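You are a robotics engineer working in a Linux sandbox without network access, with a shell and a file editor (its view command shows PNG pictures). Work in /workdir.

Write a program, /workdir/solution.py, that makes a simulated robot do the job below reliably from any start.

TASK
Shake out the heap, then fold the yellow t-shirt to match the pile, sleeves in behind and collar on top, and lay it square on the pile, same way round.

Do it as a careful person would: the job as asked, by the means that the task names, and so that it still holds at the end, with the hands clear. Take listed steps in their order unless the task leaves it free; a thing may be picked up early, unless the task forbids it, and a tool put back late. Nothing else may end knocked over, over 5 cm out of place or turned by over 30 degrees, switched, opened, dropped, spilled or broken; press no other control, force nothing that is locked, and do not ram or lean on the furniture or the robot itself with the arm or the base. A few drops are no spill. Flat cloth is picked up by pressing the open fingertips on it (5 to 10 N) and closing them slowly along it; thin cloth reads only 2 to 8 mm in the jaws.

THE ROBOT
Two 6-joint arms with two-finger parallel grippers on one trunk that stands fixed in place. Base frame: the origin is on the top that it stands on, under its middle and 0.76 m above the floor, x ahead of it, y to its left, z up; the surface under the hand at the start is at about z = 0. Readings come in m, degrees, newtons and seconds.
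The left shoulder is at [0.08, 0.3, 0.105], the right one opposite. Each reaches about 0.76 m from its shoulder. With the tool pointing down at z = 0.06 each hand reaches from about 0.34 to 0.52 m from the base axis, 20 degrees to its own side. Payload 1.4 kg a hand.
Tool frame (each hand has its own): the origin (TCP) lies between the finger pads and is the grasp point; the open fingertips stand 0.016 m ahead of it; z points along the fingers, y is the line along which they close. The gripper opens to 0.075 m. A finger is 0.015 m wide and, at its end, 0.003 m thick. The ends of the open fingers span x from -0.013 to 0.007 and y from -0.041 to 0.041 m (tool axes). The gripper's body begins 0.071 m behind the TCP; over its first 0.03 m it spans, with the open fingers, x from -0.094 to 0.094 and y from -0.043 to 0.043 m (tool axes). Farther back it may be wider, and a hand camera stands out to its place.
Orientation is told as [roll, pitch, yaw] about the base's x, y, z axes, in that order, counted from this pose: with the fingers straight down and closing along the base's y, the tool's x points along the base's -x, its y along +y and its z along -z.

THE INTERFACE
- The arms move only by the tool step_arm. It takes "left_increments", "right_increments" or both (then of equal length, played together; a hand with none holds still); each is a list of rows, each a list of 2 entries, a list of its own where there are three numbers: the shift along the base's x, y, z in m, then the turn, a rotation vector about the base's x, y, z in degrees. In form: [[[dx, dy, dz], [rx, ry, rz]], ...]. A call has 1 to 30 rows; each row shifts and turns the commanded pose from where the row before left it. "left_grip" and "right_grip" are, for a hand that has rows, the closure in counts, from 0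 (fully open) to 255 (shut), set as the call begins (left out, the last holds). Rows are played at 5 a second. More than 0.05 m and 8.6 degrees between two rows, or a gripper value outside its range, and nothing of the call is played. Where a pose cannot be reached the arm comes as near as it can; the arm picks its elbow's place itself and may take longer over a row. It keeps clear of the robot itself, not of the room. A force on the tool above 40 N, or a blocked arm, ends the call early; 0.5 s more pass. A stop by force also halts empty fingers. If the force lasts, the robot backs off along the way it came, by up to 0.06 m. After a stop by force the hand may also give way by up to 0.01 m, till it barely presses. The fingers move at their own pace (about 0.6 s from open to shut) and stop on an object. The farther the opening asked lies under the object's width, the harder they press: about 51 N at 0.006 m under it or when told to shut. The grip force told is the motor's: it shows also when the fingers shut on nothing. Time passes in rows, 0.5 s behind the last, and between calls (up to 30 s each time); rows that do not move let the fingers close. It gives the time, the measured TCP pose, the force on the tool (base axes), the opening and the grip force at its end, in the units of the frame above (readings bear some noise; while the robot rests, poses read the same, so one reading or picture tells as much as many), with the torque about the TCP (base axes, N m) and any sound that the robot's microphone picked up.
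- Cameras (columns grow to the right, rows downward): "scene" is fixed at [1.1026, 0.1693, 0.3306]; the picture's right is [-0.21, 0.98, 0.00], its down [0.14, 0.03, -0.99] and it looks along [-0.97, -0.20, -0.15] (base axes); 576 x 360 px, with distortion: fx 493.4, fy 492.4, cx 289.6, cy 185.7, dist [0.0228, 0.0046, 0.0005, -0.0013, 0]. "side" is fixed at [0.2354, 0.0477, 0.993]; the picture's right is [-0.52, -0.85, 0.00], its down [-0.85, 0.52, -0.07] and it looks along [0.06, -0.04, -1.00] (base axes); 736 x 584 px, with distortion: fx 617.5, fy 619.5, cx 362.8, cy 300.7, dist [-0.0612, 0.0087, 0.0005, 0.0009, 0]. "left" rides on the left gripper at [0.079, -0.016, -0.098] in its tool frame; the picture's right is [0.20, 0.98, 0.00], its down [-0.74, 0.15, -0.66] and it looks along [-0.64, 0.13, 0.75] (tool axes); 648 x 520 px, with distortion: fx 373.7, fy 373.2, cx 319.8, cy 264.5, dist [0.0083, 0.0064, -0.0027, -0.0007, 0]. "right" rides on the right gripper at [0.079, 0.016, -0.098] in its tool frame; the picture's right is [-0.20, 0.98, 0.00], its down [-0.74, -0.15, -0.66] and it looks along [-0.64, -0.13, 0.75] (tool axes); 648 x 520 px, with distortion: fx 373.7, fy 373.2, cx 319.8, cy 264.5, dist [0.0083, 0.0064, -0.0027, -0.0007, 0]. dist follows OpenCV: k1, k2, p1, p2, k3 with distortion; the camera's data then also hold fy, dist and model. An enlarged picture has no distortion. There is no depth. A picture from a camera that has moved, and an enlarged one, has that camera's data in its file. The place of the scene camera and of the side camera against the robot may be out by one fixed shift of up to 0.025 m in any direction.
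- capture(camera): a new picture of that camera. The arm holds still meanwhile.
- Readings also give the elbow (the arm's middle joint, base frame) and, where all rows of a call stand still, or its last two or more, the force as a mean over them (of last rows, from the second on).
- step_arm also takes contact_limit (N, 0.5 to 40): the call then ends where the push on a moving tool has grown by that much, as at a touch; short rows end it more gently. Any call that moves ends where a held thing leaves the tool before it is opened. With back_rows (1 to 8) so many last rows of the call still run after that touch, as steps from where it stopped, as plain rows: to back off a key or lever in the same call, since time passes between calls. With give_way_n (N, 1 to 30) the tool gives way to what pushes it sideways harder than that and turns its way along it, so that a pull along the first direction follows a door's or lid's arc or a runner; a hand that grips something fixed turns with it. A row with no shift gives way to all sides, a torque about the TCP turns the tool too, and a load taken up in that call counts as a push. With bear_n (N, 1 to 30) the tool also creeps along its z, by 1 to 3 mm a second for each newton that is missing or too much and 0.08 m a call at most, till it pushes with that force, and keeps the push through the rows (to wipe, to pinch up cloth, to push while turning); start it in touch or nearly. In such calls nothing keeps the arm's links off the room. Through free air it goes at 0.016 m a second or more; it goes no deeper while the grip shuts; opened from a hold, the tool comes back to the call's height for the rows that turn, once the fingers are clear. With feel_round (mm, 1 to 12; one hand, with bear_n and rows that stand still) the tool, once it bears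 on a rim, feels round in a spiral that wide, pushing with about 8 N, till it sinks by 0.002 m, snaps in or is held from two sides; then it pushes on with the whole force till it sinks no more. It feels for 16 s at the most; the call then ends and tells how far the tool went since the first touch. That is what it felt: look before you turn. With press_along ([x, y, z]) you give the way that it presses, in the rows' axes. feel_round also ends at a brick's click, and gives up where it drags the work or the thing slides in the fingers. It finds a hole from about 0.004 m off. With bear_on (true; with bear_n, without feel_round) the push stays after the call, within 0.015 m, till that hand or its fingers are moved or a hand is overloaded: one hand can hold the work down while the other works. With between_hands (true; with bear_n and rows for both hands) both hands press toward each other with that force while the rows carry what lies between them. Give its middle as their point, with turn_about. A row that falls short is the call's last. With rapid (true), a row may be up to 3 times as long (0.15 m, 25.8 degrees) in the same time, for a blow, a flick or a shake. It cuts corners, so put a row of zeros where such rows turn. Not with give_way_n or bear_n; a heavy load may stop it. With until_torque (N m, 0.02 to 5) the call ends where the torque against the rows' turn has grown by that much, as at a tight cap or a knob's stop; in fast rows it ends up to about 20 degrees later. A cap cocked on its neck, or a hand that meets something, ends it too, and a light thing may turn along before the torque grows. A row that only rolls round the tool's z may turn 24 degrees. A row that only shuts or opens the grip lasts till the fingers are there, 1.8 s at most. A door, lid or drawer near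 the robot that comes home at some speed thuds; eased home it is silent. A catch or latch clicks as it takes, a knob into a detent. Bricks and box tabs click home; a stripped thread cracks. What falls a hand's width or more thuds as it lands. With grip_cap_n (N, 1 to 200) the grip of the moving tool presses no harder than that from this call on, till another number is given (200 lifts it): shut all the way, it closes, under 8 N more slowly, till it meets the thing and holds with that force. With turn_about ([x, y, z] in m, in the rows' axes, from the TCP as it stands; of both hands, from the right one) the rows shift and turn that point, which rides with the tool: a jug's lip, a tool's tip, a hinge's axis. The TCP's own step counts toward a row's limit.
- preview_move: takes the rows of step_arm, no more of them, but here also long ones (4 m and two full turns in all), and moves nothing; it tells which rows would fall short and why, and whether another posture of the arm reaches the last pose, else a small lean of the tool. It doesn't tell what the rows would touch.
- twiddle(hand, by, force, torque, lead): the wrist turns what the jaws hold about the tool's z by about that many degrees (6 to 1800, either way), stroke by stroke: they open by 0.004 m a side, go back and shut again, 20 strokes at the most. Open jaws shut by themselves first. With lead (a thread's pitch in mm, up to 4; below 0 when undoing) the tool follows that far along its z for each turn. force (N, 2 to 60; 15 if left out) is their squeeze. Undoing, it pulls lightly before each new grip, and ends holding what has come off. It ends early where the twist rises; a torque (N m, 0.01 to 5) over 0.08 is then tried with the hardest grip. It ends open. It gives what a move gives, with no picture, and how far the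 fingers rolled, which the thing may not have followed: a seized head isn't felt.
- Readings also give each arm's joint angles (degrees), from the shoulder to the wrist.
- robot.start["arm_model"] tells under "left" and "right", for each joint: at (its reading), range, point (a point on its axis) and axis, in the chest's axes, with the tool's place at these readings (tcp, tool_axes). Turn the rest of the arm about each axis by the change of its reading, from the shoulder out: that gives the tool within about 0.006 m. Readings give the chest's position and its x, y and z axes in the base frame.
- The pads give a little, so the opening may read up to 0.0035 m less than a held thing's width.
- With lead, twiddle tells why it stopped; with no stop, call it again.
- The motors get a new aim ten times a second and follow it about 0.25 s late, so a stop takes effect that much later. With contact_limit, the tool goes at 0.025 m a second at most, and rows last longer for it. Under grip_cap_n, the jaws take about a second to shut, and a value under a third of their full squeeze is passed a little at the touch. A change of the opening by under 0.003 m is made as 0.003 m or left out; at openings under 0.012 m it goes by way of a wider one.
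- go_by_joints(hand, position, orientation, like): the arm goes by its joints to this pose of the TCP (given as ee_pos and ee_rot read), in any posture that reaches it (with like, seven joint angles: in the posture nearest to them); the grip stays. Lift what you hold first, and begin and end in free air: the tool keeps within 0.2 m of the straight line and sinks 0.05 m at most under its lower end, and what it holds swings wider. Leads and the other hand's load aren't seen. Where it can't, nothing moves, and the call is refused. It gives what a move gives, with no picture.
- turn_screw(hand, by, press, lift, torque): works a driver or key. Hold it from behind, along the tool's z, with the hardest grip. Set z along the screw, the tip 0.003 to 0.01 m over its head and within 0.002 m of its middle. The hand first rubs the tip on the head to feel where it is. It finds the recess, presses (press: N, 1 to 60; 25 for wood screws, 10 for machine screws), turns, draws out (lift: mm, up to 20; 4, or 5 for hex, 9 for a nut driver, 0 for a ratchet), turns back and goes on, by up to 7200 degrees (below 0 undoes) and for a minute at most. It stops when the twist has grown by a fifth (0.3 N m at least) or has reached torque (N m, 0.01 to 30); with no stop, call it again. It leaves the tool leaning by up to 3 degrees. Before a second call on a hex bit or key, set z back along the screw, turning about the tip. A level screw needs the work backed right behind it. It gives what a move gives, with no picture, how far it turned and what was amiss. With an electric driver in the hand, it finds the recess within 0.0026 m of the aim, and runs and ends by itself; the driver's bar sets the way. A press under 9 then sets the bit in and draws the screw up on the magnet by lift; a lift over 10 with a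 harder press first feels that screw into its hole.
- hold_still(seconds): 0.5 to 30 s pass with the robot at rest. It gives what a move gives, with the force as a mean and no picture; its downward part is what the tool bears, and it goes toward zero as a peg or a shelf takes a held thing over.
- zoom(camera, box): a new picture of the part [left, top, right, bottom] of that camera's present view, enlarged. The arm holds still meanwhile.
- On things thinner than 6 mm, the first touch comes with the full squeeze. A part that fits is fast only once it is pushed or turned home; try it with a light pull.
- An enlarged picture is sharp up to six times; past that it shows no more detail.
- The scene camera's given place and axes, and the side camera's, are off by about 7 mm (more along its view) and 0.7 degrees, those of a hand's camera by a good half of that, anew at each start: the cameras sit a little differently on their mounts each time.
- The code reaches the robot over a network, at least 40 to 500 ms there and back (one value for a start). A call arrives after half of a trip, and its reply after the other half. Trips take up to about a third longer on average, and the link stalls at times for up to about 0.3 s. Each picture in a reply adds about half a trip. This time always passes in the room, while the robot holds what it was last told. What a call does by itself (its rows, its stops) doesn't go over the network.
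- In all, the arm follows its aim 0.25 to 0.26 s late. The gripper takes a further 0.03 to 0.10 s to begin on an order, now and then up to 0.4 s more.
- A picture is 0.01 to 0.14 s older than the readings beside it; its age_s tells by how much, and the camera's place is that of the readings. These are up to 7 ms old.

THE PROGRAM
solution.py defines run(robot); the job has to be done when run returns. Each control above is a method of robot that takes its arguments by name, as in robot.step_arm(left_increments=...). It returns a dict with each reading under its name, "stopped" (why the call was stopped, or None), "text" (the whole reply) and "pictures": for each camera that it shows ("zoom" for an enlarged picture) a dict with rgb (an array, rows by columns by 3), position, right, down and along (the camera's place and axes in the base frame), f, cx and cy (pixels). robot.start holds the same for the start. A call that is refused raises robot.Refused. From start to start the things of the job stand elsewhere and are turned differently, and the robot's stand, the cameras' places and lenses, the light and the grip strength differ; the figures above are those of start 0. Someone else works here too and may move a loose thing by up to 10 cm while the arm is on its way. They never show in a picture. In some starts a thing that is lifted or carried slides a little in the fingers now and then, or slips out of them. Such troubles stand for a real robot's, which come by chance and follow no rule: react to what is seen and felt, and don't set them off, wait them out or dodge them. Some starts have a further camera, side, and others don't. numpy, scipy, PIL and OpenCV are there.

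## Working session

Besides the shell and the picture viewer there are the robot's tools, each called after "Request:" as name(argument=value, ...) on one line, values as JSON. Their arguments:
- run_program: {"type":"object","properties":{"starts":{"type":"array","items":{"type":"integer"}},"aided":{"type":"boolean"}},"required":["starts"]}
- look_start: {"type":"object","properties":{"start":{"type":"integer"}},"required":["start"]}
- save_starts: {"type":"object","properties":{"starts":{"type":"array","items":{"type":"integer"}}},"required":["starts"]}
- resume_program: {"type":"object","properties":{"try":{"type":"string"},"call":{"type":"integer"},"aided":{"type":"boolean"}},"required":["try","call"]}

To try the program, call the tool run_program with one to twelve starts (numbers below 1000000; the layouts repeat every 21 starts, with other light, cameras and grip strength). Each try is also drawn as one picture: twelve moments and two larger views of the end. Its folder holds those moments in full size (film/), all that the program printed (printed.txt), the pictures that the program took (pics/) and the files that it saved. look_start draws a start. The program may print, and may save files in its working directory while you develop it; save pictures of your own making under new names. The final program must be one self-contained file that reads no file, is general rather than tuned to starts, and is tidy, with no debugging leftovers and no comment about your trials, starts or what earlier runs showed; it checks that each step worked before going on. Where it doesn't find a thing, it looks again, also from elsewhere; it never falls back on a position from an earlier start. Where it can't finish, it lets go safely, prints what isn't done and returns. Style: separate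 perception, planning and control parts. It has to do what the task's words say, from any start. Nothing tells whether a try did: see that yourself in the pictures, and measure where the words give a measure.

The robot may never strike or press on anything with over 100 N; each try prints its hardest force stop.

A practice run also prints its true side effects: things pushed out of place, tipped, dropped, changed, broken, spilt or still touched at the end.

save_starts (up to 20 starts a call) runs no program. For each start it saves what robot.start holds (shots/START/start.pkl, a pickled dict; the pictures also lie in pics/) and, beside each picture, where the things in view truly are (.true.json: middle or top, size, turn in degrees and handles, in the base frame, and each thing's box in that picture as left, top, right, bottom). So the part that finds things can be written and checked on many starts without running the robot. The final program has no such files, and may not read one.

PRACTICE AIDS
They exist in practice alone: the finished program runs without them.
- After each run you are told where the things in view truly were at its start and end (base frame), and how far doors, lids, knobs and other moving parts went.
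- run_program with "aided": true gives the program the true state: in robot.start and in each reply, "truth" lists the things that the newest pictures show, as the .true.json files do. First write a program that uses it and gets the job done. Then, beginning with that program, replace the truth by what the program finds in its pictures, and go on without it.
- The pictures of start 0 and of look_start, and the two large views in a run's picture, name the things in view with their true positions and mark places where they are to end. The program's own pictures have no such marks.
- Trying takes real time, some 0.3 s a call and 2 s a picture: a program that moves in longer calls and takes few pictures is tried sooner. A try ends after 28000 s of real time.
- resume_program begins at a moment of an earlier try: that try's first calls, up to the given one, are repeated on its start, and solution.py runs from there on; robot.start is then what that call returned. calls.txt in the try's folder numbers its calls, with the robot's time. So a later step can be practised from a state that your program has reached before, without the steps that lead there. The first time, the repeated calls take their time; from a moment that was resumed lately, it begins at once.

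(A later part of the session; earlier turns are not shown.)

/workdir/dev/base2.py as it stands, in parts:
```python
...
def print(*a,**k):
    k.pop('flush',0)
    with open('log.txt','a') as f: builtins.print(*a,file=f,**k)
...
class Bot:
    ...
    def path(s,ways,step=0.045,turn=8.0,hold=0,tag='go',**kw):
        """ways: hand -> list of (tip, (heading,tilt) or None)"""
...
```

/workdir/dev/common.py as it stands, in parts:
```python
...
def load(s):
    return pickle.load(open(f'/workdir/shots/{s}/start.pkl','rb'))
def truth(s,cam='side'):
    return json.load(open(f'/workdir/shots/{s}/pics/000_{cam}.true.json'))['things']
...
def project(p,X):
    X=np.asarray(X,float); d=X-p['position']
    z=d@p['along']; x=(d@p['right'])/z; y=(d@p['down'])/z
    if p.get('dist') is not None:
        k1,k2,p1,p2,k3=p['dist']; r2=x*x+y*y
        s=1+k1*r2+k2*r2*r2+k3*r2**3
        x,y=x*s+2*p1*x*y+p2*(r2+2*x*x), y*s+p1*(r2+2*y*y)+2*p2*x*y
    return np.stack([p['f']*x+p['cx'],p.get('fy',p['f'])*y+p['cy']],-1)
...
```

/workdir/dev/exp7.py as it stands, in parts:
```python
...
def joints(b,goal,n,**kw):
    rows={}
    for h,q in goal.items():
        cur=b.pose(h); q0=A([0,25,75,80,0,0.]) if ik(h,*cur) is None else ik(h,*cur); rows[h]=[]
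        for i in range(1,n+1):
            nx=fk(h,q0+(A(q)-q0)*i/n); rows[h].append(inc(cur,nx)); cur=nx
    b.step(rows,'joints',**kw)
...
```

```bash
mkdir -p /workdir/dev/src; cd /workdir/dev/src; cat > a_geometry.py <<'E'
"""Shake out a heaped t-shirt, fold it like those on the pile and lay it on the pile.

The parts, in order: geometry, the arms' model, perception, planning, control and the job.
Lengths are in metres and angles in degrees, in the base frame unless told otherwise.
"""
import math
from collections import namedtuple

import cv2
import numpy as np
from scipy import ndimage, optimize
from scipy.spatial.transform import Rotation


# ======================================================================================
# Geometry
# ======================================================================================

def vec(*values):
    return np.array(values, float)


def unit(angle):
    return vec(math.cos(math.radians(angle)), math.sin(math.radians(angle)))


def angle_of(v):
    return math.degrees(math.atan2(v[1], v[0]))


def wrap(angle):
    return (angle + 180.0) % 360.0 - 180.0


def at(xy, z):
    return vec(xy[0], xy[1], z)


def norm(v):
    return np.linalg.norm(v, axis=-1)


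def about(axis, angle):
    """Rotation matrices about x, y or z (0, 1, 2), one for each angle."""
    a = np.radians(np.asarray(angle, float))
    i, j = (axis + 1) % 3, (axis + 2) % 3
    m = np.zeros(a.shape + (3, 3))
    m[..., axis, axis] = 1
    m[..., i, i] = m[..., j, j] = np.cos(a)
    m[..., j, i] = np.sin(a)
    m[..., i, j] = -np.sin(a)
    return m


def resample(points, step):
    """Evenly spaced points along a polyline."""
    points = np.asarray(points, float)
    run_length = np.r_[0, np.cumsum(norm(np.diff(points, axis=0)))]
    s = np.linspace(0, run_length[-1], max(2, int(run_length[-1] / step) + 1))
    return np.stack([np.interp(s, run_length, c) for c in points.T], -1)


class Frame:
    """A place and a direction on the table: u runs along the direction, t to its left."""

    def __init__(self, origin, angle):
        self.origin, self.angle = np.asarray(origin, float), float(angle)
        self.axes = np.stack([unit(angle), unit(angle + 90)])

    def world(self, ut):
        return self.origin + np.asarray(ut, float) @ self.axes

    def local(self, xy):
        return (np.asarray(xy, float) - self.origin) @ self.axes.T


# ======================================================================================
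# The arms' model
# ======================================================================================

HANDS = ("left", "right")
SIDE = {"left": 1, "right": -1}
BASE = {hand: vec(0.06, 0.3 * SIDE[hand]) for hand in HANDS}
DOWN = np.diag([-1.0, 1.0, -1.0])
TIP = vec(-0.003, 0, 0.016)                 # the fingertips, from the TCP (tool axes)
WRIST_TO_TIP = vec(0.041, 0, 0.1823)
SHOULDER, UPPER_ARM, FOREARM, WRIST_LINK, ELBOW_BEND = (0.02, 0.105), 0.264, 0.2522, 0.074, 13.75
JOINT_LIMITS = np.array([[-140, 140], [-80, 118], [28, 170], [-88, 88], [-88, 88], [-118, 118]])
LOOK_JOINTS = {"left": vec(34, -16, 92, 82, -53, -112), "right": vec(-34, -16, 92, 82, 53, 112)}

Pose = namedtuple("Pose", "tip rot")


def attitude(heading, tilt=0.0, roll=0.0):
    """The tool's axes. The fingers close across the heading; tilt leans them along it."""
    return about(2, heading) @ about(1, -np.asarray(tilt)) @ about(0, roll) @ DOWN


def bearing(hand, point):
    return angle_of(point[:2] - BASE[hand])


def joints_for(hand, tip, rot):
    """Joint angles for one pose or an array of them, and how far they are from their limits."""
    wrist = tip - rot @ WRIST_TO_TIP
    dx, dy = wrist[..., 0] - BASE[hand][0], wrist[..., 1] - BASE[hand][1]
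    swing, radius = np.degrees(np.arctan2(dy, dx)), np.hypot(dx, dy)
    local = about(2, -swing) @ rot
    yaw = np.degrees(np.arcsin(np.clip(local[..., 1, 2], -1, 1)))
    pitch = np.arctan2(-local[..., 2, 2], local[..., 0, 2])
    rest = about(2, -yaw) @ about(1, -np.degrees(pitch)) @ local
    roll = np.degrees(np.arctan2(rest[..., 2, 1], rest[..., 1, 1]))
    out = radius - WRIST_LINK * np.cos(pitch) - SHOULDER[0]
    up = wrist[..., 2] + WRIST_LINK * np.sin(pitch) - SHOULDER[1]
    cosine = (out ** 2 + up ** 2 - UPPER_ARM ** 2 - FOREARM ** 2) / (2 * UPPER_ARM * FOREARM)
    bend = np.arccos(np.clip(cosine, -1, 1))
    shoulder = np.degrees(np.arctan2(out, up)
                          - np.arctan2(FOREARM * np.sin(bend), UPPER_ARM + FOREARM * np.cos(bend)))
    elbow = np.degrees(bend) + ELBOW_BEND
    q = np.stack([swing, shoulder, elbow, np.degrees(pitch) + 90 - shoulder - elbow, yaw, roll], -1)
    margin = np.minimum(q - JOINT_LIMITS[:, 0], JOINT_LIMITS[:, 1] - q).min(-1)
    margin = np.where(cosine > 1, -15 - 50 * (cosine - 1), margin)
    return q, np.where(radius < 0.07, -99.0, margin)


def skeleton(hand, q):
    """The pose at these joint angles, and the shoulder, the elbow and the wrist's two joints."""
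    swing, shoulder, elbow, flex, yaw, roll = q
    pitch = flex - 90 + shoulder + elbow
    chain = np.cumsum([SHOULDER, UPPER_ARM * unit(90 - shoulder),
                       FOREARM * unit(90 - shoulder - elbow + ELBOW_BEND),
                       WRIST_LINK * unit(-pitch)], axis=0)
    points = np.array([at(BASE[hand] + out * unit(swing), up) for out, up in chain])
    rot = about(2, swing) @ about(1, pitch) @ about(2, yaw) @ about(0, roll) @ about(1, 90)
    return Pose(points[-1] + rot @ WRIST_TO_TIP, rot), points


def leant(hand, tip, rot):
    """The pose, with the tool leant outward by as little as the arm needs to reach it."""
    b = bearing(hand, tip)
    rots = about(2, b) @ about(1, -np.arange(0, 141.0)) @ about(2, -b) @ rot
    margin = joints_for(hand, tip, rots)[1]
    return Pose(tip, rots[np.argmax(np.minimum(margin, 3))])


def crowding(hand, tip, rot):
    """How far the hand would intrude on its own arm's foot or on the post between the arms."""
    camera = tip + rot @ vec(0.082, 0, -0.114)
    body = tip + rot @ vec(-0.02, 0, -0.12)
    return np.maximum.reduce([0.125 - norm(camera[..., :2] - BASE[hand]),
                              0.16 - norm(body[..., :2] - BASE[hand]),
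                              0.085 - norm(camera[..., :2] - vec(-0.04, 0)),
                              0.12 - norm(body[..., :2] - vec(-0.03, 0))])
E
cat > b_perception.py <<'E'


# ======================================================================================
# Perception
# ======================================================================================

CELL = 0.002                                # the maps' grid; rows run along x, columns along y
MAP_ORIGIN, MAP_SHAPE = vec(-0.1, -0.7), (540, 700)
CLOTH_Z = 0.004

# Half the shirt's outline: u from the collar's tips toward the hem, t from the middle.
TOP_EDGE = [(0.015, 0), (0.012, 0.035), (0.0, 0.054), (0.010, 0.064), (0.037, 0.137)]
SLEEVE = [(0.037, 0.137), (0.066, 0.195), (0.102, 0.252), (0.188, 0.207), (0.185, 0.168)]
BODY = [(0.185, 0.168), (0.45, 0.153), (0.45, 0)]
SHIRT_LENGTH = 0.45
FOLDED_LENGTH, FOLDED_WIDTH, PILE_TOP = 0.229, 0.189, 0.042

UNSEEN, OTHER, TABLE, SHIRT, PILE_BLUE, PILE_GREEN = range(6)


def mirrored(half):
    """Both halves of an outline that begins or ends on the middle line."""
    half = np.array(half, float)
    return np.vstack([half[::-1] * (1, -1), half])


SHIRT_OUTLINE = mirrored(TOP_EDGE + SLEEVE[1:] + BODY[1:])


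def cell_of(xy):
    return (np.asarray(xy) - MAP_ORIGIN) / CELL


def place_of(cells):
    return np.asarray(cells) * CELL + MAP_ORIGIN


MAP_PLACES = place_of(np.moveaxis(np.indices(MAP_SHAPE), 0, -1)).astype(np.float32)


def sample(grid, xy):
    """A map's values at these places."""
    cells = np.moveaxis(cell_of(xy), -1, 0)
    return ndimage.map_coordinates(grid, cells, order=1, mode="nearest", output=np.float32)


def disc(radius):
    return cv2.getStructuringElement(cv2.MORPH_ELLIPSE, (2 * radius + 1,) * 2)


def grown(mask, radius):
    return cv2.dilate(mask.astype(np.uint8), disc(radius)) > 0


def opened(mask, radius):
    return cv2.morphologyEx(mask.astype(np.uint8), cv2.MORPH_OPEN, disc(radius)) > 0


def closed(mask, radius):
    return cv2.morphologyEx(mask.astype(np.uint8), cv2.MORPH_CLOSE, disc(radius)) > 0


def depth_in(mask):
    """The distance from a mask's border in cells: positive inside, negative outside."""
    inside = cv2.distanceTransform(mask.astype(np.uint8), cv2.DIST_L2, 5)
    outside = cv2.distanceTransform((~mask).astype(np.uint8), cv2.DIST_L2, 5)
    return np.clip(np.where(mask, inside - 0.5, 0.5 - outside), -1e3, 1e3)


def border_of(mask):
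    """The outer border of a mask's largest patch, as (row, column), in order."""
    contours = cv2.findContours(mask.astype(np.uint8), cv2.RETR_EXTERNAL, cv2.CHAIN_APPROX_NONE)[0]
    return max(contours, key=cv2.contourArea)[:, 0, ::-1].astype(float)


def classify(rgb):
    """What each pixel shows, by its colour against the grey of the table."""
    log = np.log(cv2.GaussianBlur(rgb, (0, 0), 0.7).astype(np.float32) + 6)
    red, yellow, light = log[..., 0] - log[..., 1], log[..., 1] - log[..., 2], log[..., 1]
    grey = (np.abs(red) < 0.15) & (yellow > -0.22) & (yellow < 0.12) & (light > math.log(95))
    white = math.log(150)
    if grey.mean() > 0.03:
        red, yellow = red - np.median(red[grey]), yellow - np.median(yellow[grey])
        white = np.median(light[grey])
    labels = np.full(light.shape, OTHER, np.uint8)
    labels[(np.abs(red) < 0.09) & (red + yellow < 0.13) & (yellow > -0.14)] = TABLE
    labels[opened((light < white - 0.55) & (np.abs(red) < 0.2) & (np.abs(yellow) < 0.22), 3)] = UNSEEN
    labels[(red < -0.2) & (yellow < -0.1)] = PILE_BLUE
    labels[(red < -0.17) & (yellow > 0.05)] = PILE_GREEN
    labels[(yellow > 0.58) & (red > 0.02) & (red < 0.5) & (yellow > 1.9 * red)] = SHIRT
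    return labels


class View:
    """One picture, with the geometry that lays it on the table."""

    def __init__(self, name, picture, bones=(), shift=(0, 0)):
        self.name, self.rgb = name, picture["rgb"]
        self.position = np.asarray(picture["position"], float)
        self.axes = np.array([picture[k] for k in ("right", "down", "along")], float)
        self.focal = vec(picture["f"], picture.get("fy") or picture["f"])
        self.centre = vec(picture["cx"], picture["cy"])
        dist = picture.get("dist")
        self.dist = np.zeros(5) if dist is None else np.asarray(dist, float)
        self.labels = classify(self.rgb)
        self.labels[grown(self.labels == UNSEEN, 2)] = UNSEEN
        for start, end, radius in bones:
            self._hide(start, end, radius)
        self.position = self.position + at(shift, 0)

    def _hide(self, start, end, radius):
        """Marks what a link of an arm may cover as unseen, unless it is plainly cloth."""
        cover = np.zeros(self.labels.shape, np.uint8)
        for point in np.linspace(start, end, 8):
            depth = (point - self.position) @ self.axes[2]
            centre = self.pixels(point)
            if depth > 1.2 * radius and np.abs(centre).max() < 3000:
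                size = int(self.focal[0] * radius / depth)
                cv2.circle(cover, tuple(int(c) for c in centre), size, 1, -1)
        self.labels[(cover > 0) & (self.labels < SHIRT)] = UNSEEN

    def camera(self, change=None):
        """The camera's place and axes after a small turn (degrees) and shift."""
        if change is None:
            return self.position, self.axes
        turn = Rotation.from_rotvec(change[:3], degrees=True).as_matrix()
        return self.position + change[3:], self.axes @ turn.T

    def pixels(self, points, change=None):
        position, axes = self.camera(change)
        d = (points - position) @ axes.T
        depth = np.maximum(d[..., 2], 1e-3)
        x, y = np.clip(d[..., 0] / depth, -3, 3), np.clip(d[..., 1] / depth, -3, 3)
        k1, k2, p1, p2, _ = self.dist
        r2 = x * x + y * y
        scale = 1 + k1 * r2 + k2 * r2 * r2
        return np.stack([x * scale + 2 * p1 * x * y + p2 * (r2 + 2 * x * x),
                         y * scale + 2 * p2 * x * y + p1 * (r2 + 2 * y * y)], -1) * self.focal + self.centre

    def rays(self, pixels):
        matrix = np.array([[self.focal[0], 0, self.centre[0]], [0, self.focal[1], self.centre[1]], [0, 0, 1]])
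        flat = cv2.undistortPoints(np.asarray(pixels, float).reshape(-1, 1, 2), matrix, self.dist)[:, 0]
        return np.c_[flat, np.ones(len(flat))]

    def ground(self, rays, z, change=None):
        position, axes = self.camera(change)
        d = rays @ axes
        return position + d * ((z - position[2]) / np.minimum(d[:, 2], -0.05))[:, None]

    def laid(self, image, z, smooth=False):
        """An image of this picture's size, laid on the map at this height."""
        step = 10
        coarse = place_of(np.moveaxis(np.indices(np.array(MAP_SHAPE) // step), 0, -1) * step + (step - 1) / 2)
        uv = self.pixels(np.dstack([coarse, np.full(coarse.shape[:2], z)])).astype(np.float32)
        uv = cv2.resize(uv, MAP_SHAPE[::-1], interpolation=cv2.INTER_LINEAR)
        return cv2.remap(image, uv[..., 0], uv[..., 1], cv2.INTER_LINEAR if smooth else cv2.INTER_NEAREST)

    def steepness(self):
        """For each cell of the map, the sine of the angle under which the camera sees it."""
        return self.position[2] / np.hypot(norm(MAP_PLACES - self.position[:2]), self.position[2])


def patch_near(mask, place, least_area):
    """The patch of a mask that lies nearest to a place, or None."""
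    count, index, stats, centres = cv2.connectedComponentsWithStats(opened(mask, 1).astype(np.uint8))
    large = [k for k in range(1, count) if stats[k, cv2.CC_STAT_AREA] * CELL ** 2 >= least_area]
    if not large:
        return None
    return index == min(large, key=lambda k: norm(place_of(centres[k, ::-1]) - place))


def shirt_in(labels, place):
    """The shirt's silhouette on a map of labels: the yellow patch near the place, holes filled."""
    patch = patch_near(closed(labels == SHIRT, 2), place, 0.006)
    if patch is None or norm(MAP_PLACES[patch].mean(0) - place) > 0.42:
        return None
    return ndimage.binary_fill_holes(patch)


def align(views, place):
    """Corrects the hand cameras' poses so that all views agree on the shirt's outline."""
    marks = []
    for view in views:
        labels = view.laid(view.labels, CLOTH_Z)
        shirt = shirt_in(labels, place)
        if shirt is None:
            continue
        known = ~grown(labels == UNSEEN, 3)
        border = border_of(shirt).astype(int)
        border = border[known[tuple(border.T)]][::4]
        if len(border) > 15:
            rays = view.rays(view.pixels(np.c_[place_of(border), np.full(len(border), CLOTH_Z)]))
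            marks.append((view, rays, depth_in(shirt) * CELL, known.astype(np.float32)))
    loose = [view for view, *_ in marks if view.name in HANDS]
    if len(marks) < 2:
        return
    spread = vec(2.5, 2.5, 2.5, 0.006, 0.006, 0.006)

    def misfit(x, scale):
        change = {view: x[6 * k:6 * k + 6] * spread for k, view in enumerate(loose)}
        terms = [x]
        for view, rays, _, _ in marks:
            points = view.ground(rays, CLOTH_Z, change.get(view))
            for other, _, depth, known in marks:
                if other is not view:
                    position, axes = other.camera(change.get(other))
                    seen_at = other.ground((points - position) @ axes.T, CLOTH_Z)[:, :2]
                    gap = (sample(depth, seen_at) - CELL / 2) / scale
                    terms.append(np.arctan(gap) * sample(known, seen_at))
        return np.concatenate(terms)

    x = np.zeros(6 * len(loose))
    for scale in (0.02, 0.005):
        x = optimize.least_squares(misfit, x + 1e-3, args=(scale,), max_nfev=10,
                                   jac=lambda x, scale: slopes(misfit, x, scale)).x
    for k, view in enumerate(loose):
        view.position, view.axes = view.camera(x[6 * k:6 * k + 6] * spread)


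def slopes(function, x, *args):
    here = function(x, *args)
    return np.stack([(function(x + 0.02 * e, *args) - here) / 0.02 for e in np.eye(len(x))], -1)


class Scene:
    """The views of one moment, merged into a map of the table."""

    def __init__(self, views, place):
        self.views = views
        self.labels, self.light = self.merged(CLOTH_Z)
        self.shirt = shirt_in(self.labels, place)
        if self.shirt is not None:
            self.depth = depth_in(self.shirt) * CELL
            self.points = MAP_PLACES[self.shirt].astype(float)
            self.centre, self.area = self.points.mean(0), len(self.points) * CELL ** 2
            self.border = place_of(border_of(self.shirt))
            self.seen = sample(grown(self.labels == UNSEEN, 3), self.border) < 0.5

    def merged(self, z):
        """Labels and brightness at this height, each cell from the view that sees it best."""
        labels, light = np.zeros(MAP_SHAPE, np.uint8), np.zeros(MAP_SHAPE, np.float32)
        best = np.zeros(MAP_SHAPE)
        for view in self.views:
            own = view.laid(view.labels, z)
            merit = np.where(own == UNSEEN, 0, view.steepness() + (view.name == "side"))
            better = merit > best
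            labels[better], best[better] = own[better], merit[better]
            light[better] = view.laid(view.rgb.mean(2).astype(np.float32), z, smooth=True)[better]
        return labels, light

    def whole(self):
        return self.shirt is not None and self.seen.mean() > 0.985


def corners_of(scene, reach=0.028):
    """The silhouette's sharp corners, best first: (merit, place, inward direction, its two edges)."""
    border = resample(np.vstack([scene.border, scene.border[:1]]), CELL)[:-1]
    border = ndimage.gaussian_filter1d(border, 1.0, axis=0, mode="wrap")
    n = int(reach / CELL)
    back, ahead = np.roll(border, n, 0) - border, np.roll(border, -n, 0) - border
    cosine = (back * ahead).sum(1) / (norm(back) * norm(ahead) + 1e-9)
    crooked = np.zeros(len(border))
    for sign, chord in ((1, back), (-1, ahead)):
        for k in range(3, n - 1, 2):
            d = np.roll(border, sign * k, 0) - border
            off = np.abs(d[:, 0] * chord[:, 1] - d[:, 1] * chord[:, 0]) / (norm(chord) + 1e-9)
            crooked = np.maximum(crooked, off)
    convex = sample(scene.depth, border + (back + ahead) / 3) > 0
    seen = sample(grown(scene.labels == UNSEEN, 4), border) < 0.5
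    merit = np.minimum(cosine, 0.05) - 90 * crooked + 6 * norm(border - scene.centre)
    peaks = (cosine == ndimage.maximum_filter1d(cosine, n, mode="wrap")) & (cosine > -0.7) & convex & seen
    found = []
    for i in np.flatnonzero(peaks):
        edges = back[i] / norm(back[i]), ahead[i] / norm(ahead[i])
        found.append(Corner(merit[i], border[i], angle_of(edges[0] + edges[1]), [angle_of(e) for e in edges]))
    return sorted(found, key=lambda corner: -corner.merit)


Corner = namedtuple("Corner", "merit place inward edges")


def fitted(scene, outline, frame, scale=0.006):
    """The frame near this one in which an outline lies best on the silhouette's border."""
    def gaps(x):
        moved = Frame(frame.origin + x[:2] * 0.01, frame.angle + x[2] * 3)
        return np.arctan(sample(scene.depth, moved.world(outline)) / scale)

    x = optimize.least_squares(gaps, np.zeros(3), jac=lambda x: slopes(gaps, x), max_nfev=20).x
    return Frame(frame.origin + x[:2] * 0.01, frame.angle + x[2] * 3)


def find_collar(scene):
    """The shirt's frame from the collar and the shoulders on the silhouette, and the misfit there."""
    edge = resample(mirrored(TOP_EDGE), 0.004)
    weight = np.where(np.abs(edge[:, 1]) < 0.07, 1.0, 0.4)
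    weight /= weight.sum()
    border = scene.border[::2]
    smooth = ndimage.gaussian_filter(scene.depth, 8)
    slope = np.stack([sample(smooth, border + d) - sample(smooth, border - d) for d in np.eye(2) * 0.01], -1)
    angles = np.degrees(np.arctan2(slope[:, 1], slope[:, 0]))[:, None] + np.arange(-16, 17, 4)
    turned = np.einsum("bkij,pj->bkpi", about(2, angles)[..., :2, :2], edge - edge[len(edge) // 2])
    misfit = np.minimum(np.abs(sample(scene.depth, border[:, None, None] + turned)), 0.012) @ weight
    best = (math.inf, None)
    rough = misfit.min(1)
    dips = np.flatnonzero(rough == ndimage.minimum_filter1d(rough, 9, mode="wrap"))
    for i in dips[np.argsort(rough[dips])][:5]:
        angle = angles[i, misfit[i].argmin()]
        frame = fitted(scene, edge, Frame(border[i] - TOP_EDGE[0][0] * unit(angle), angle))
        depth = sample(scene.depth, frame.world(edge))
        cost = np.minimum(np.abs(depth), 0.012) @ weight
        if cost < best[0] and sample(scene.depth, frame.world([(0.05, 0)]))[0] > 0.01:
            best = (cost, frame)
    return best[1], best[0]


def find_pile(scene):
    """The pile's frame (its middle; u toward its collar) and how much of it is seen, or None."""
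    labels, light = scene.merged(PILE_TOP - 0.004)
    top = patch_near(closed(labels == PILE_BLUE, 2), vec(0.35, 0), 0.012)
    if top is None:
        return None
    top = ndimage.binary_fill_holes(top)
    hidden = (labels == UNSEEN) | (labels == SHIRT)
    border = border_of(top).astype(int)
    border = place_of(border[~grown(hidden, 3)[tuple(border.T)]])
    if len(border) < 60:
        return None
    half = vec(FOLDED_LENGTH, FOLDED_WIDTH) / 2
    inner = MAP_PLACES[top][::25]

    def gaps(x):
        frame = Frame(x[:2] * 0.01, x[2] * 3)
        over = (np.abs(frame.local(border)) - half).max(1)
        stray = np.maximum((np.abs(frame.local(inner)) - half).max(1), 0)
        return np.r_[np.arctan(np.where(over > 0, 1.5 * over, over) / 0.008), stray / 0.008]

    middle = inner.mean(0) * 100
    fits = [optimize.least_squares(gaps, vec(*middle, a / 3), max_nfev=20) for a in range(0, 180, 30)]
    x = min(fits, key=lambda fit: fit.cost).x
    frames = [Frame(x[:2] * 0.01, x[2] * 3 + turn) for turn in (0, 180)]
    shade = shade_of(light, top)
    marks = [neckline_strength(shade, Frame(f.world((half[0], 0)), f.angle + 180)) for f in frames]
    return Pile(frames[int(marks[1] > marks[0])], top.sum() * CELL ** 2 / (4 * half.prod()), marks)


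Pile = namedtuple("Pile", "frame seen marks")


def shade_of(light, mask):
    """How much darker each cell of a garment is than the cloth around it."""
    inner = (~grown(~mask, 2)).astype(np.float32)
    log = np.log(light + 5)
    near, far = (cv2.GaussianBlur(log * inner, (0, 0), s) / (cv2.GaussianBlur(inner, (0, 0), s) + 1e-4)
                 for s in (0.8, 4))
    return (far - near) * inner


def neckline_strength(shade, frame):
    """How plainly the deep front neckline shows below the collar's tips at this frame."""
    a = np.radians(np.linspace(-62, 62, 30))
    return max(float(np.median(sample(shade, frame.world(np.c_[depth * np.cos(a), width * np.sin(a) + aside]))))
               for depth in np.arange(0.048, 0.082, 0.002) for width in (0.056, 0.062, 0.068)
               for aside in np.arange(-0.008, 0.009, 0.004))
E
cat > ../plib.py <<'E'
import sys,glob,json,time
sys.path.insert(0,'/workdir/dev')
from common import *
for f in sorted(glob.glob('/workdir/dev/src/[a-e]_*.py')): exec(compile(open(f).read(),f,'exec'))
def canvas(scene,z=0.004):
    im=np.zeros(MAP_SHAPE+(3,),np.uint8); best=np.zeros(MAP_SHAPE)
    for v in scene.views:
        m=np.where(v.laid(v.labels,z)==UNSEEN,0,v.steepness()+(v.name=='side')); b=m>best
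        im[b]=v.laid(v.rgb,z,True)[b]; best[b]=m[b]
    return im
def dots(im,pts,c,r=1):
    for p in np.atleast_2d(pts):
        q=cell_of(p[:2]); cv2.circle(im,(int(round(q[1])),int(round(q[0]))),r,c,-1)
def crop(im,xr,yr):
    a=cell_of((xr[0],yr[0])).astype(int); b=cell_of((xr[1],yr[1])).astype(int)
    a=np.maximum(a,0); return np.ascontiguousarray(im[a[0]:b[0],a[1]:b[1]][::-1,::-1])
PAL=np.array([[0,0,0],[150,90,40],[200,200,200],[255,220,0],[0,80,255],[0,160,0]],np.uint8)
E
cd ..; python3 - <<'E'
from plib import *
bad=0
for s in range(40):
    st=load(s); T=truth(s)[0]; c=np.array(T['centre'][:2]); S=np.array(T['own_corners'][2][:2])
    t0=time.time(); sc=Scene([View('side',st['pictures']['side'])],vec(0.3,0))
    cs=corners_of(sc); d=[norm(k.place-S) for k in cs]
    axis=angle_of(S-c)+22
    print(s,'whole',sc.whole(),'t %.2f'%(time.time()-t0),' '.join('%.2f/%.0fmm'%(k.merit,1000*x) for k,x in zip(cs[:4],d)),'edges',[round(wrap(e-axis-180)) for e in cs[0].edges],'cen',round(wrap(angle_of(sc.centre-cs[0].place)-axis-180)))
E
```

```text
0 whole False t 0.13 0.31/20mm 0.03/62mm -0.23/51mm -0.29/207mm edges [8, -93] cen -23
1 whole False t 0.11 0.42/26mm 0.03/57mm -0.12/51mm -0.39/201mm edges [8, -91] cen -22
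2 whole True t 0.13 0.36/20mm 0.25/82mm 0.13/203mm -0.22/45mm edges [6, -96] cen -28
3 whole False t 0.17 0.40/17mm -0.06/43mm -0.08/73mm -0.39/147mm edges [8, -91] cen -24
4 whole False t 0.10 0.38/9mm 0.04/52mm -0.01/72mm -0.22/149mm edges [8, -95] cen -24
5 whole True t 0.10 0.41/23mm 0.01/54mm -0.09/212mm -0.22/68mm edges [9, -90] cen -25
6 whole False t 0.12 0.33/7mm -0.13/62mm -0.30/219mm -0.34/181mm edges [6, -94] cen -22
7 whole True t 0.11 0.29/26mm 0.08/60mm -0.19/44mm -0.26/201mm edges [5, -95] cen -23
8 whole True t 0.12 0.41/10mm 0.05/54mm -0.12/208mm -0.14/217mm edges [5, -97] cen -25
9 whole False t 0.13 0.43/19mm -0.17/59mm -0.27/205mm -0.33/170mm edges [5, -93] cen -22
10 whole False t 0.13 0.32/22mm -0.05/49mm -0.10/201mm -0.27/180mm edges [10, -94] cen -24
11 whole False t 0.19 0.47/15mm -0.05/52mm -0.10/65mm -0.24/175mm edges [5, -93] cen -23
12 whole False t 0.11 0.36/9mm -0.17/221mm -0.22/66mm -0.36/143mm edges [8, -94] cen -23
13 whole False t 0.10 0.29/16mm 0.16/47mm -0.19/61mm -0.24/162mm edges [8, -95] cen -22
14 whole False t 0.10 0.30/16mm 0.01/66mm -0.08/58mm -0.18/149mm edges [8, -94] cen -25
15 whole False t 0.10 0.29/23mm 0.12/52mm -0.03/56mm -0.18/199mm edges [7, -96] cen -23
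16 whole False t 0.11 0.34/10mm 0.22/56mm -0.12/215mm -0.35/179mm edges [5, -95] cen -22
17 whole False t 0.10 0.44/6mm 0.15/50mm -0.13/75mm -0.18/217mm edges [8, -91] cen -25
18 whole False t 0.14 0.35/22mm 0.04/52mm -0.16/59mm -0.28/166mm edges [6, -95] cen -23
19 whole True t 0.14 0.34/10mm 0.02/57mm 0.00/85mm -0.12/225mm edges [8, -92] cen -24
20 whole False t 0.11 0.48/28mm 0.19/64mm -0.28/207mm -0.29/173mm edges [5, -94] cen -23
21 whole False t 0.12 0.38/10mm 0.02/59mm -0.21/58mm -0.24/216mm edges [3, -94] cen -23
22 whole False t 0.10 0.39/25mm -0.00/34mm -0.01/87mm -0.40/118mm edges [10, -92] cen -25
23 whole False t 0.10 0.38/12mm 0.15/74mm 0.03/46mm -0.10/208mm edges [6, -95] cen -25
24 whole True t 0.11 0.50/10mm 0.14/53mm -0.21/216mm -0.27/65mm edges [3, -92] cen -24
25 whole False t 0.11 0.39/12mm 0.18/44mm -0.22/73mm -0.23/153mm edges [9, -92] cen -23
26 whole True t 0.13 0.31/24mm -0.11/52mm -0.11/58mm -0.14/199mm edges [10, -93] cen -23
27 whole False t 0.19 0.27/12mm 0.07/64mm -0.09/220mm -0.23/181mm edges [11, -93] cen -22
28 whole True t 0.13 0.29/28mm -0.03/59mm -0.04/48mm -0.13/192mm edges [5, -97] cen -23
29 whole False t 0.12 0.40/20mm 0.09/37mm -0.22/205mm -0.30/197mm edges [4, -96] cen -24
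30 whole True t 0.12 0.39/12mm 0.01/47mm -0.18/65mm -0.33/176mm edges [8, -95] cen -22
31 whole False t 0.18 0.39/19mm -0.05/44mm -0.10/76mm -0.26/152mm edges [8, -94] cen -25
32 whole True t 0.12 0.40/25mm 0.02/43mm -0.06/66mm -0.23/196mm edges [7, -94] cen -23
33 whole False t 0.17 0.26/14mm -0.07/69mm -0.21/220mm edges [8, -96] cen -24
34 whole False t 0.27 0.20/12mm 0.06/65mm -0.12/59mm -0.18/222mm edges [10, -97] cen -23
35 whole False t 0.13 0.47/8mm -0.03/63mm -0.14/180mm -0.15/215mm edges [5, -95] cen -28
36 whole True t 0.12 0.37/15mm 0.15/70mm 0.04/60mm -0.19/214mm edges [9, -94] cen -28
37 whole False t 0.12 0.44/21mm 0.12/60mm -0.31/172mm -0.32/51mm edges [6, -94] cen -23
38 whole False t 0.12 0.37/8mm 0.07/59mm -0.15/155mm -0.19/66mm edges [4, -97] cen -25
39 whole False t 0.10 0.54/17mm 0.21/49mm -0.14/65mm -0.17/142mm edges [4, -90] cen -24
```

```bash
cd /workdir; ls; ls dev dev/src runs | head -120; cat dev/src/a_geometry.py
```

```text
dev
pics
runs
shots
solution.py
start0
dev:
base0.py
base1.py
base2.py
common.py
exp7.py
fake.py
fit0.py
kin0.py
layouts.py
look0.py
out
plib.py
src
stages.py
tr0.py

dev/src:
a_geometry.py
b_perception.py

runs:
003_start6
004_start0
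004_start17
004_start18
004_start2
004_start4
004_start5
005_start0
005_start17
005_start19
005_start2
005_start20
005_start4
005_start5
005_start6
006_start10
006_start15
006_start19
006_start2
006_start4
006_start5
006_start6
006_start9
007_start0
007_start1
007_start11
007_start13
007_start14
007_start17
007_start2
007_start4
007_start8
007_start9
"""Shake out a heaped t-shirt, fold it like those on the pile and lay it on the pile.

The parts, in order: geometry, the arms' model, perception, planning, control and the job.
Lengths are in metres and angles in degrees, in the base frame unless told otherwise.
"""
import math
from collections import namedtuple

import cv2
import numpy as np
from scipy import ndimage, optimize
from scipy.spatial.transform import Rotation


# ======================================================================================
# Geometry
# ======================================================================================

def vec(*values):
    return np.array(values, float)


def unit(angle):
    return vec(math.cos(math.radians(angle)), math.sin(math.radians(angle)))


def angle_of(v):
    return math.degrees(math.atan2(v[1], v[0]))


def wrap(angle):
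    return (angle + 180.0) % 360.0 - 180.0


def at(xy, z):
    return vec(xy[0], xy[1], z)


def norm(v):
    return np.linalg.norm(v, axis=-1)


def about(axis, angle):
    """Rotation matrices about x, y or z (0, 1, 2), one for each angle."""
    a = np.radians(np.asarray(angle, float))
    i, j = (axis + 1) % 3, (axis + 2) % 3
    m = np.zeros(a.shape + (3, 3))
    m[..., axis, axis] = 1
    m[..., i, i] = m[..., j, j] = np.cos(a)
    m[..., j, i] = np.sin(a)
    m[..., i, j] = -np.sin(a)
    return m


def resample(points, step):
    """Evenly spaced points along a polyline."""
    points = np.asarray(points, float)
    run_length = np.r_[0, np.cumsum(norm(np.diff(points, axis=0)))]
    s = np.linspace(0, run_length[-1], max(2, int(run_length[-1] / step) + 1))
    return np.stack([np.interp(s, run_length, c) for c in points.T], -1)


class Frame:
    """A place and a direction on the table: u runs along the direction, t to its left."""

    def __init__(self, origin, angle):
        self.origin, self.angle = np.asarray(origin, float), float(angle)
        self.axes = np.stack([unit(angle), unit(angle + 90)])

    def world(self, ut):
        return self.origin + np.asarray(ut, float) @ self.axes

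    def local(self, xy):
        return (np.asarray(xy, float) - self.origin) @ self.axes.T


# ======================================================================================
# The arms' model
# ======================================================================================

HANDS = ("left", "right")
SIDE = {"left": 1, "right": -1}
BASE = {hand: vec(0.06, 0.3 * SIDE[hand]) for hand in HANDS}
DOWN = np.diag([-1.0, 1.0, -1.0])
TIP = vec(-0.003, 0, 0.016)                 # the fingertips, from the TCP (tool axes)
WRIST_TO_TIP = vec(0.041, 0, 0.1823)
SHOULDER, UPPER_ARM, FOREARM, WRIST_LINK, ELBOW_BEND = (0.02, 0.105), 0.264, 0.2522, 0.074, 13.75
JOINT_LIMITS = np.array([[-140, 140], [-80, 118], [28, 170], [-88, 88], [-88, 88], [-118, 118]])
LOOK_JOINTS = {"left": vec(34, -16, 92, 82, -53, -112), "right": vec(-34, -16, 92, 82, 53, 112)}

Pose = namedtuple("Pose", "tip rot")


def attitude(heading, tilt=0.0, roll=0.0):
    """The tool's axes. The fingers close across the heading; tilt leans them along it."""
    return about(2, heading) @ about(1, -np.asarray(tilt)) @ about(0, roll) @ DOWN


def bearing(hand, point):
    return angle_of(point[:2] - BASE[hand])


def joints_for(hand, tip, rot):
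    """Joint angles for one pose or an array of them, and how far they are from their limits."""
    wrist = tip - rot @ WRIST_TO_TIP
    dx, dy = wrist[..., 0] - BASE[hand][0], wrist[..., 1] - BASE[hand][1]
    swing, radius = np.degrees(np.arctan2(dy, dx)), np.hypot(dx, dy)
    local = about(2, -swing) @ rot
    yaw = np.degrees(np.arcsin(np.clip(local[..., 1, 2], -1, 1)))
    pitch = np.arctan2(-local[..., 2, 2], local[..., 0, 2])
    rest = about(2, -yaw) @ about(1, -np.degrees(pitch)) @ local
    roll = np.degrees(np.arctan2(rest[..., 2, 1], rest[..., 1, 1]))
    out = radius - WRIST_LINK * np.cos(pitch) - SHOULDER[0]
    up = wrist[..., 2] + WRIST_LINK * np.sin(pitch) - SHOULDER[1]
    cosine = (out ** 2 + up ** 2 - UPPER_ARM ** 2 - FOREARM ** 2) / (2 * UPPER_ARM * FOREARM)
    bend = np.arccos(np.clip(cosine, -1, 1))
    shoulder = np.degrees(np.arctan2(out, up)
                          - np.arctan2(FOREARM * np.sin(bend), UPPER_ARM + FOREARM * np.cos(bend)))
    elbow = np.degrees(bend) + ELBOW_BEND
    q = np.stack([swing, shoulder, elbow, np.degrees(pitch) + 90 - shoulder - elbow, yaw, roll], -1)
    margin = np.minimum(q - JOINT_LIMITS[:, 0], JOINT_LIMITS[:, 1] - q).min(-1)
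    margin = np.where(cosine > 1, -15 - 50 * (cosine - 1), margin)
    return q, np.where(radius < 0.07, -99.0, margin)


def skeleton(hand, q):
    """The pose at these joint angles, and the shoulder, the elbow and the wrist's two joints."""
    swing, shoulder, elbow, flex, yaw, roll = q
    pitch = flex - 90 + shoulder + elbow
    chain = np.cumsum([SHOULDER, UPPER_ARM * unit(90 - shoulder),
                       FOREARM * unit(90 - shoulder - elbow + ELBOW_BEND),
                       WRIST_LINK * unit(-pitch)], axis=0)
    points = np.array([at(BASE[hand] + out * unit(swing), up) for out, up in chain])
    rot = about(2, swing) @ about(1, pitch) @ about(2, yaw) @ about(0, roll) @ about(1, 90)
    return Pose(points[-1] + rot @ WRIST_TO_TIP, rot), points


def leant(hand, tip, rot):
    """The pose, with the tool leant outward by as little as the arm needs to reach it."""
    b = bearing(hand, tip)
    rots = about(2, b) @ about(1, -np.arange(0, 141.0)) @ about(2, -b) @ rot
    margin = joints_for(hand, tip, rots)[1]
    return Pose(tip, rots[np.argmax(np.minimum(margin, 3))])


def crowding(hand, tip, rot):
    """How far the hand would intrude on its own arm's foot or on the post between the arms."""
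    camera = tip + rot @ vec(0.082, 0, -0.114)
    body = tip + rot @ vec(-0.02, 0, -0.12)
    return np.maximum.reduce([0.125 - norm(camera[..., :2] - BASE[hand]),
                              0.16 - norm(body[..., :2] - BASE[hand]),
                              0.085 - norm(camera[..., :2] - vec(-0.04, 0)),
                              0.12 - norm(body[..., :2] - vec(-0.03, 0))])
```

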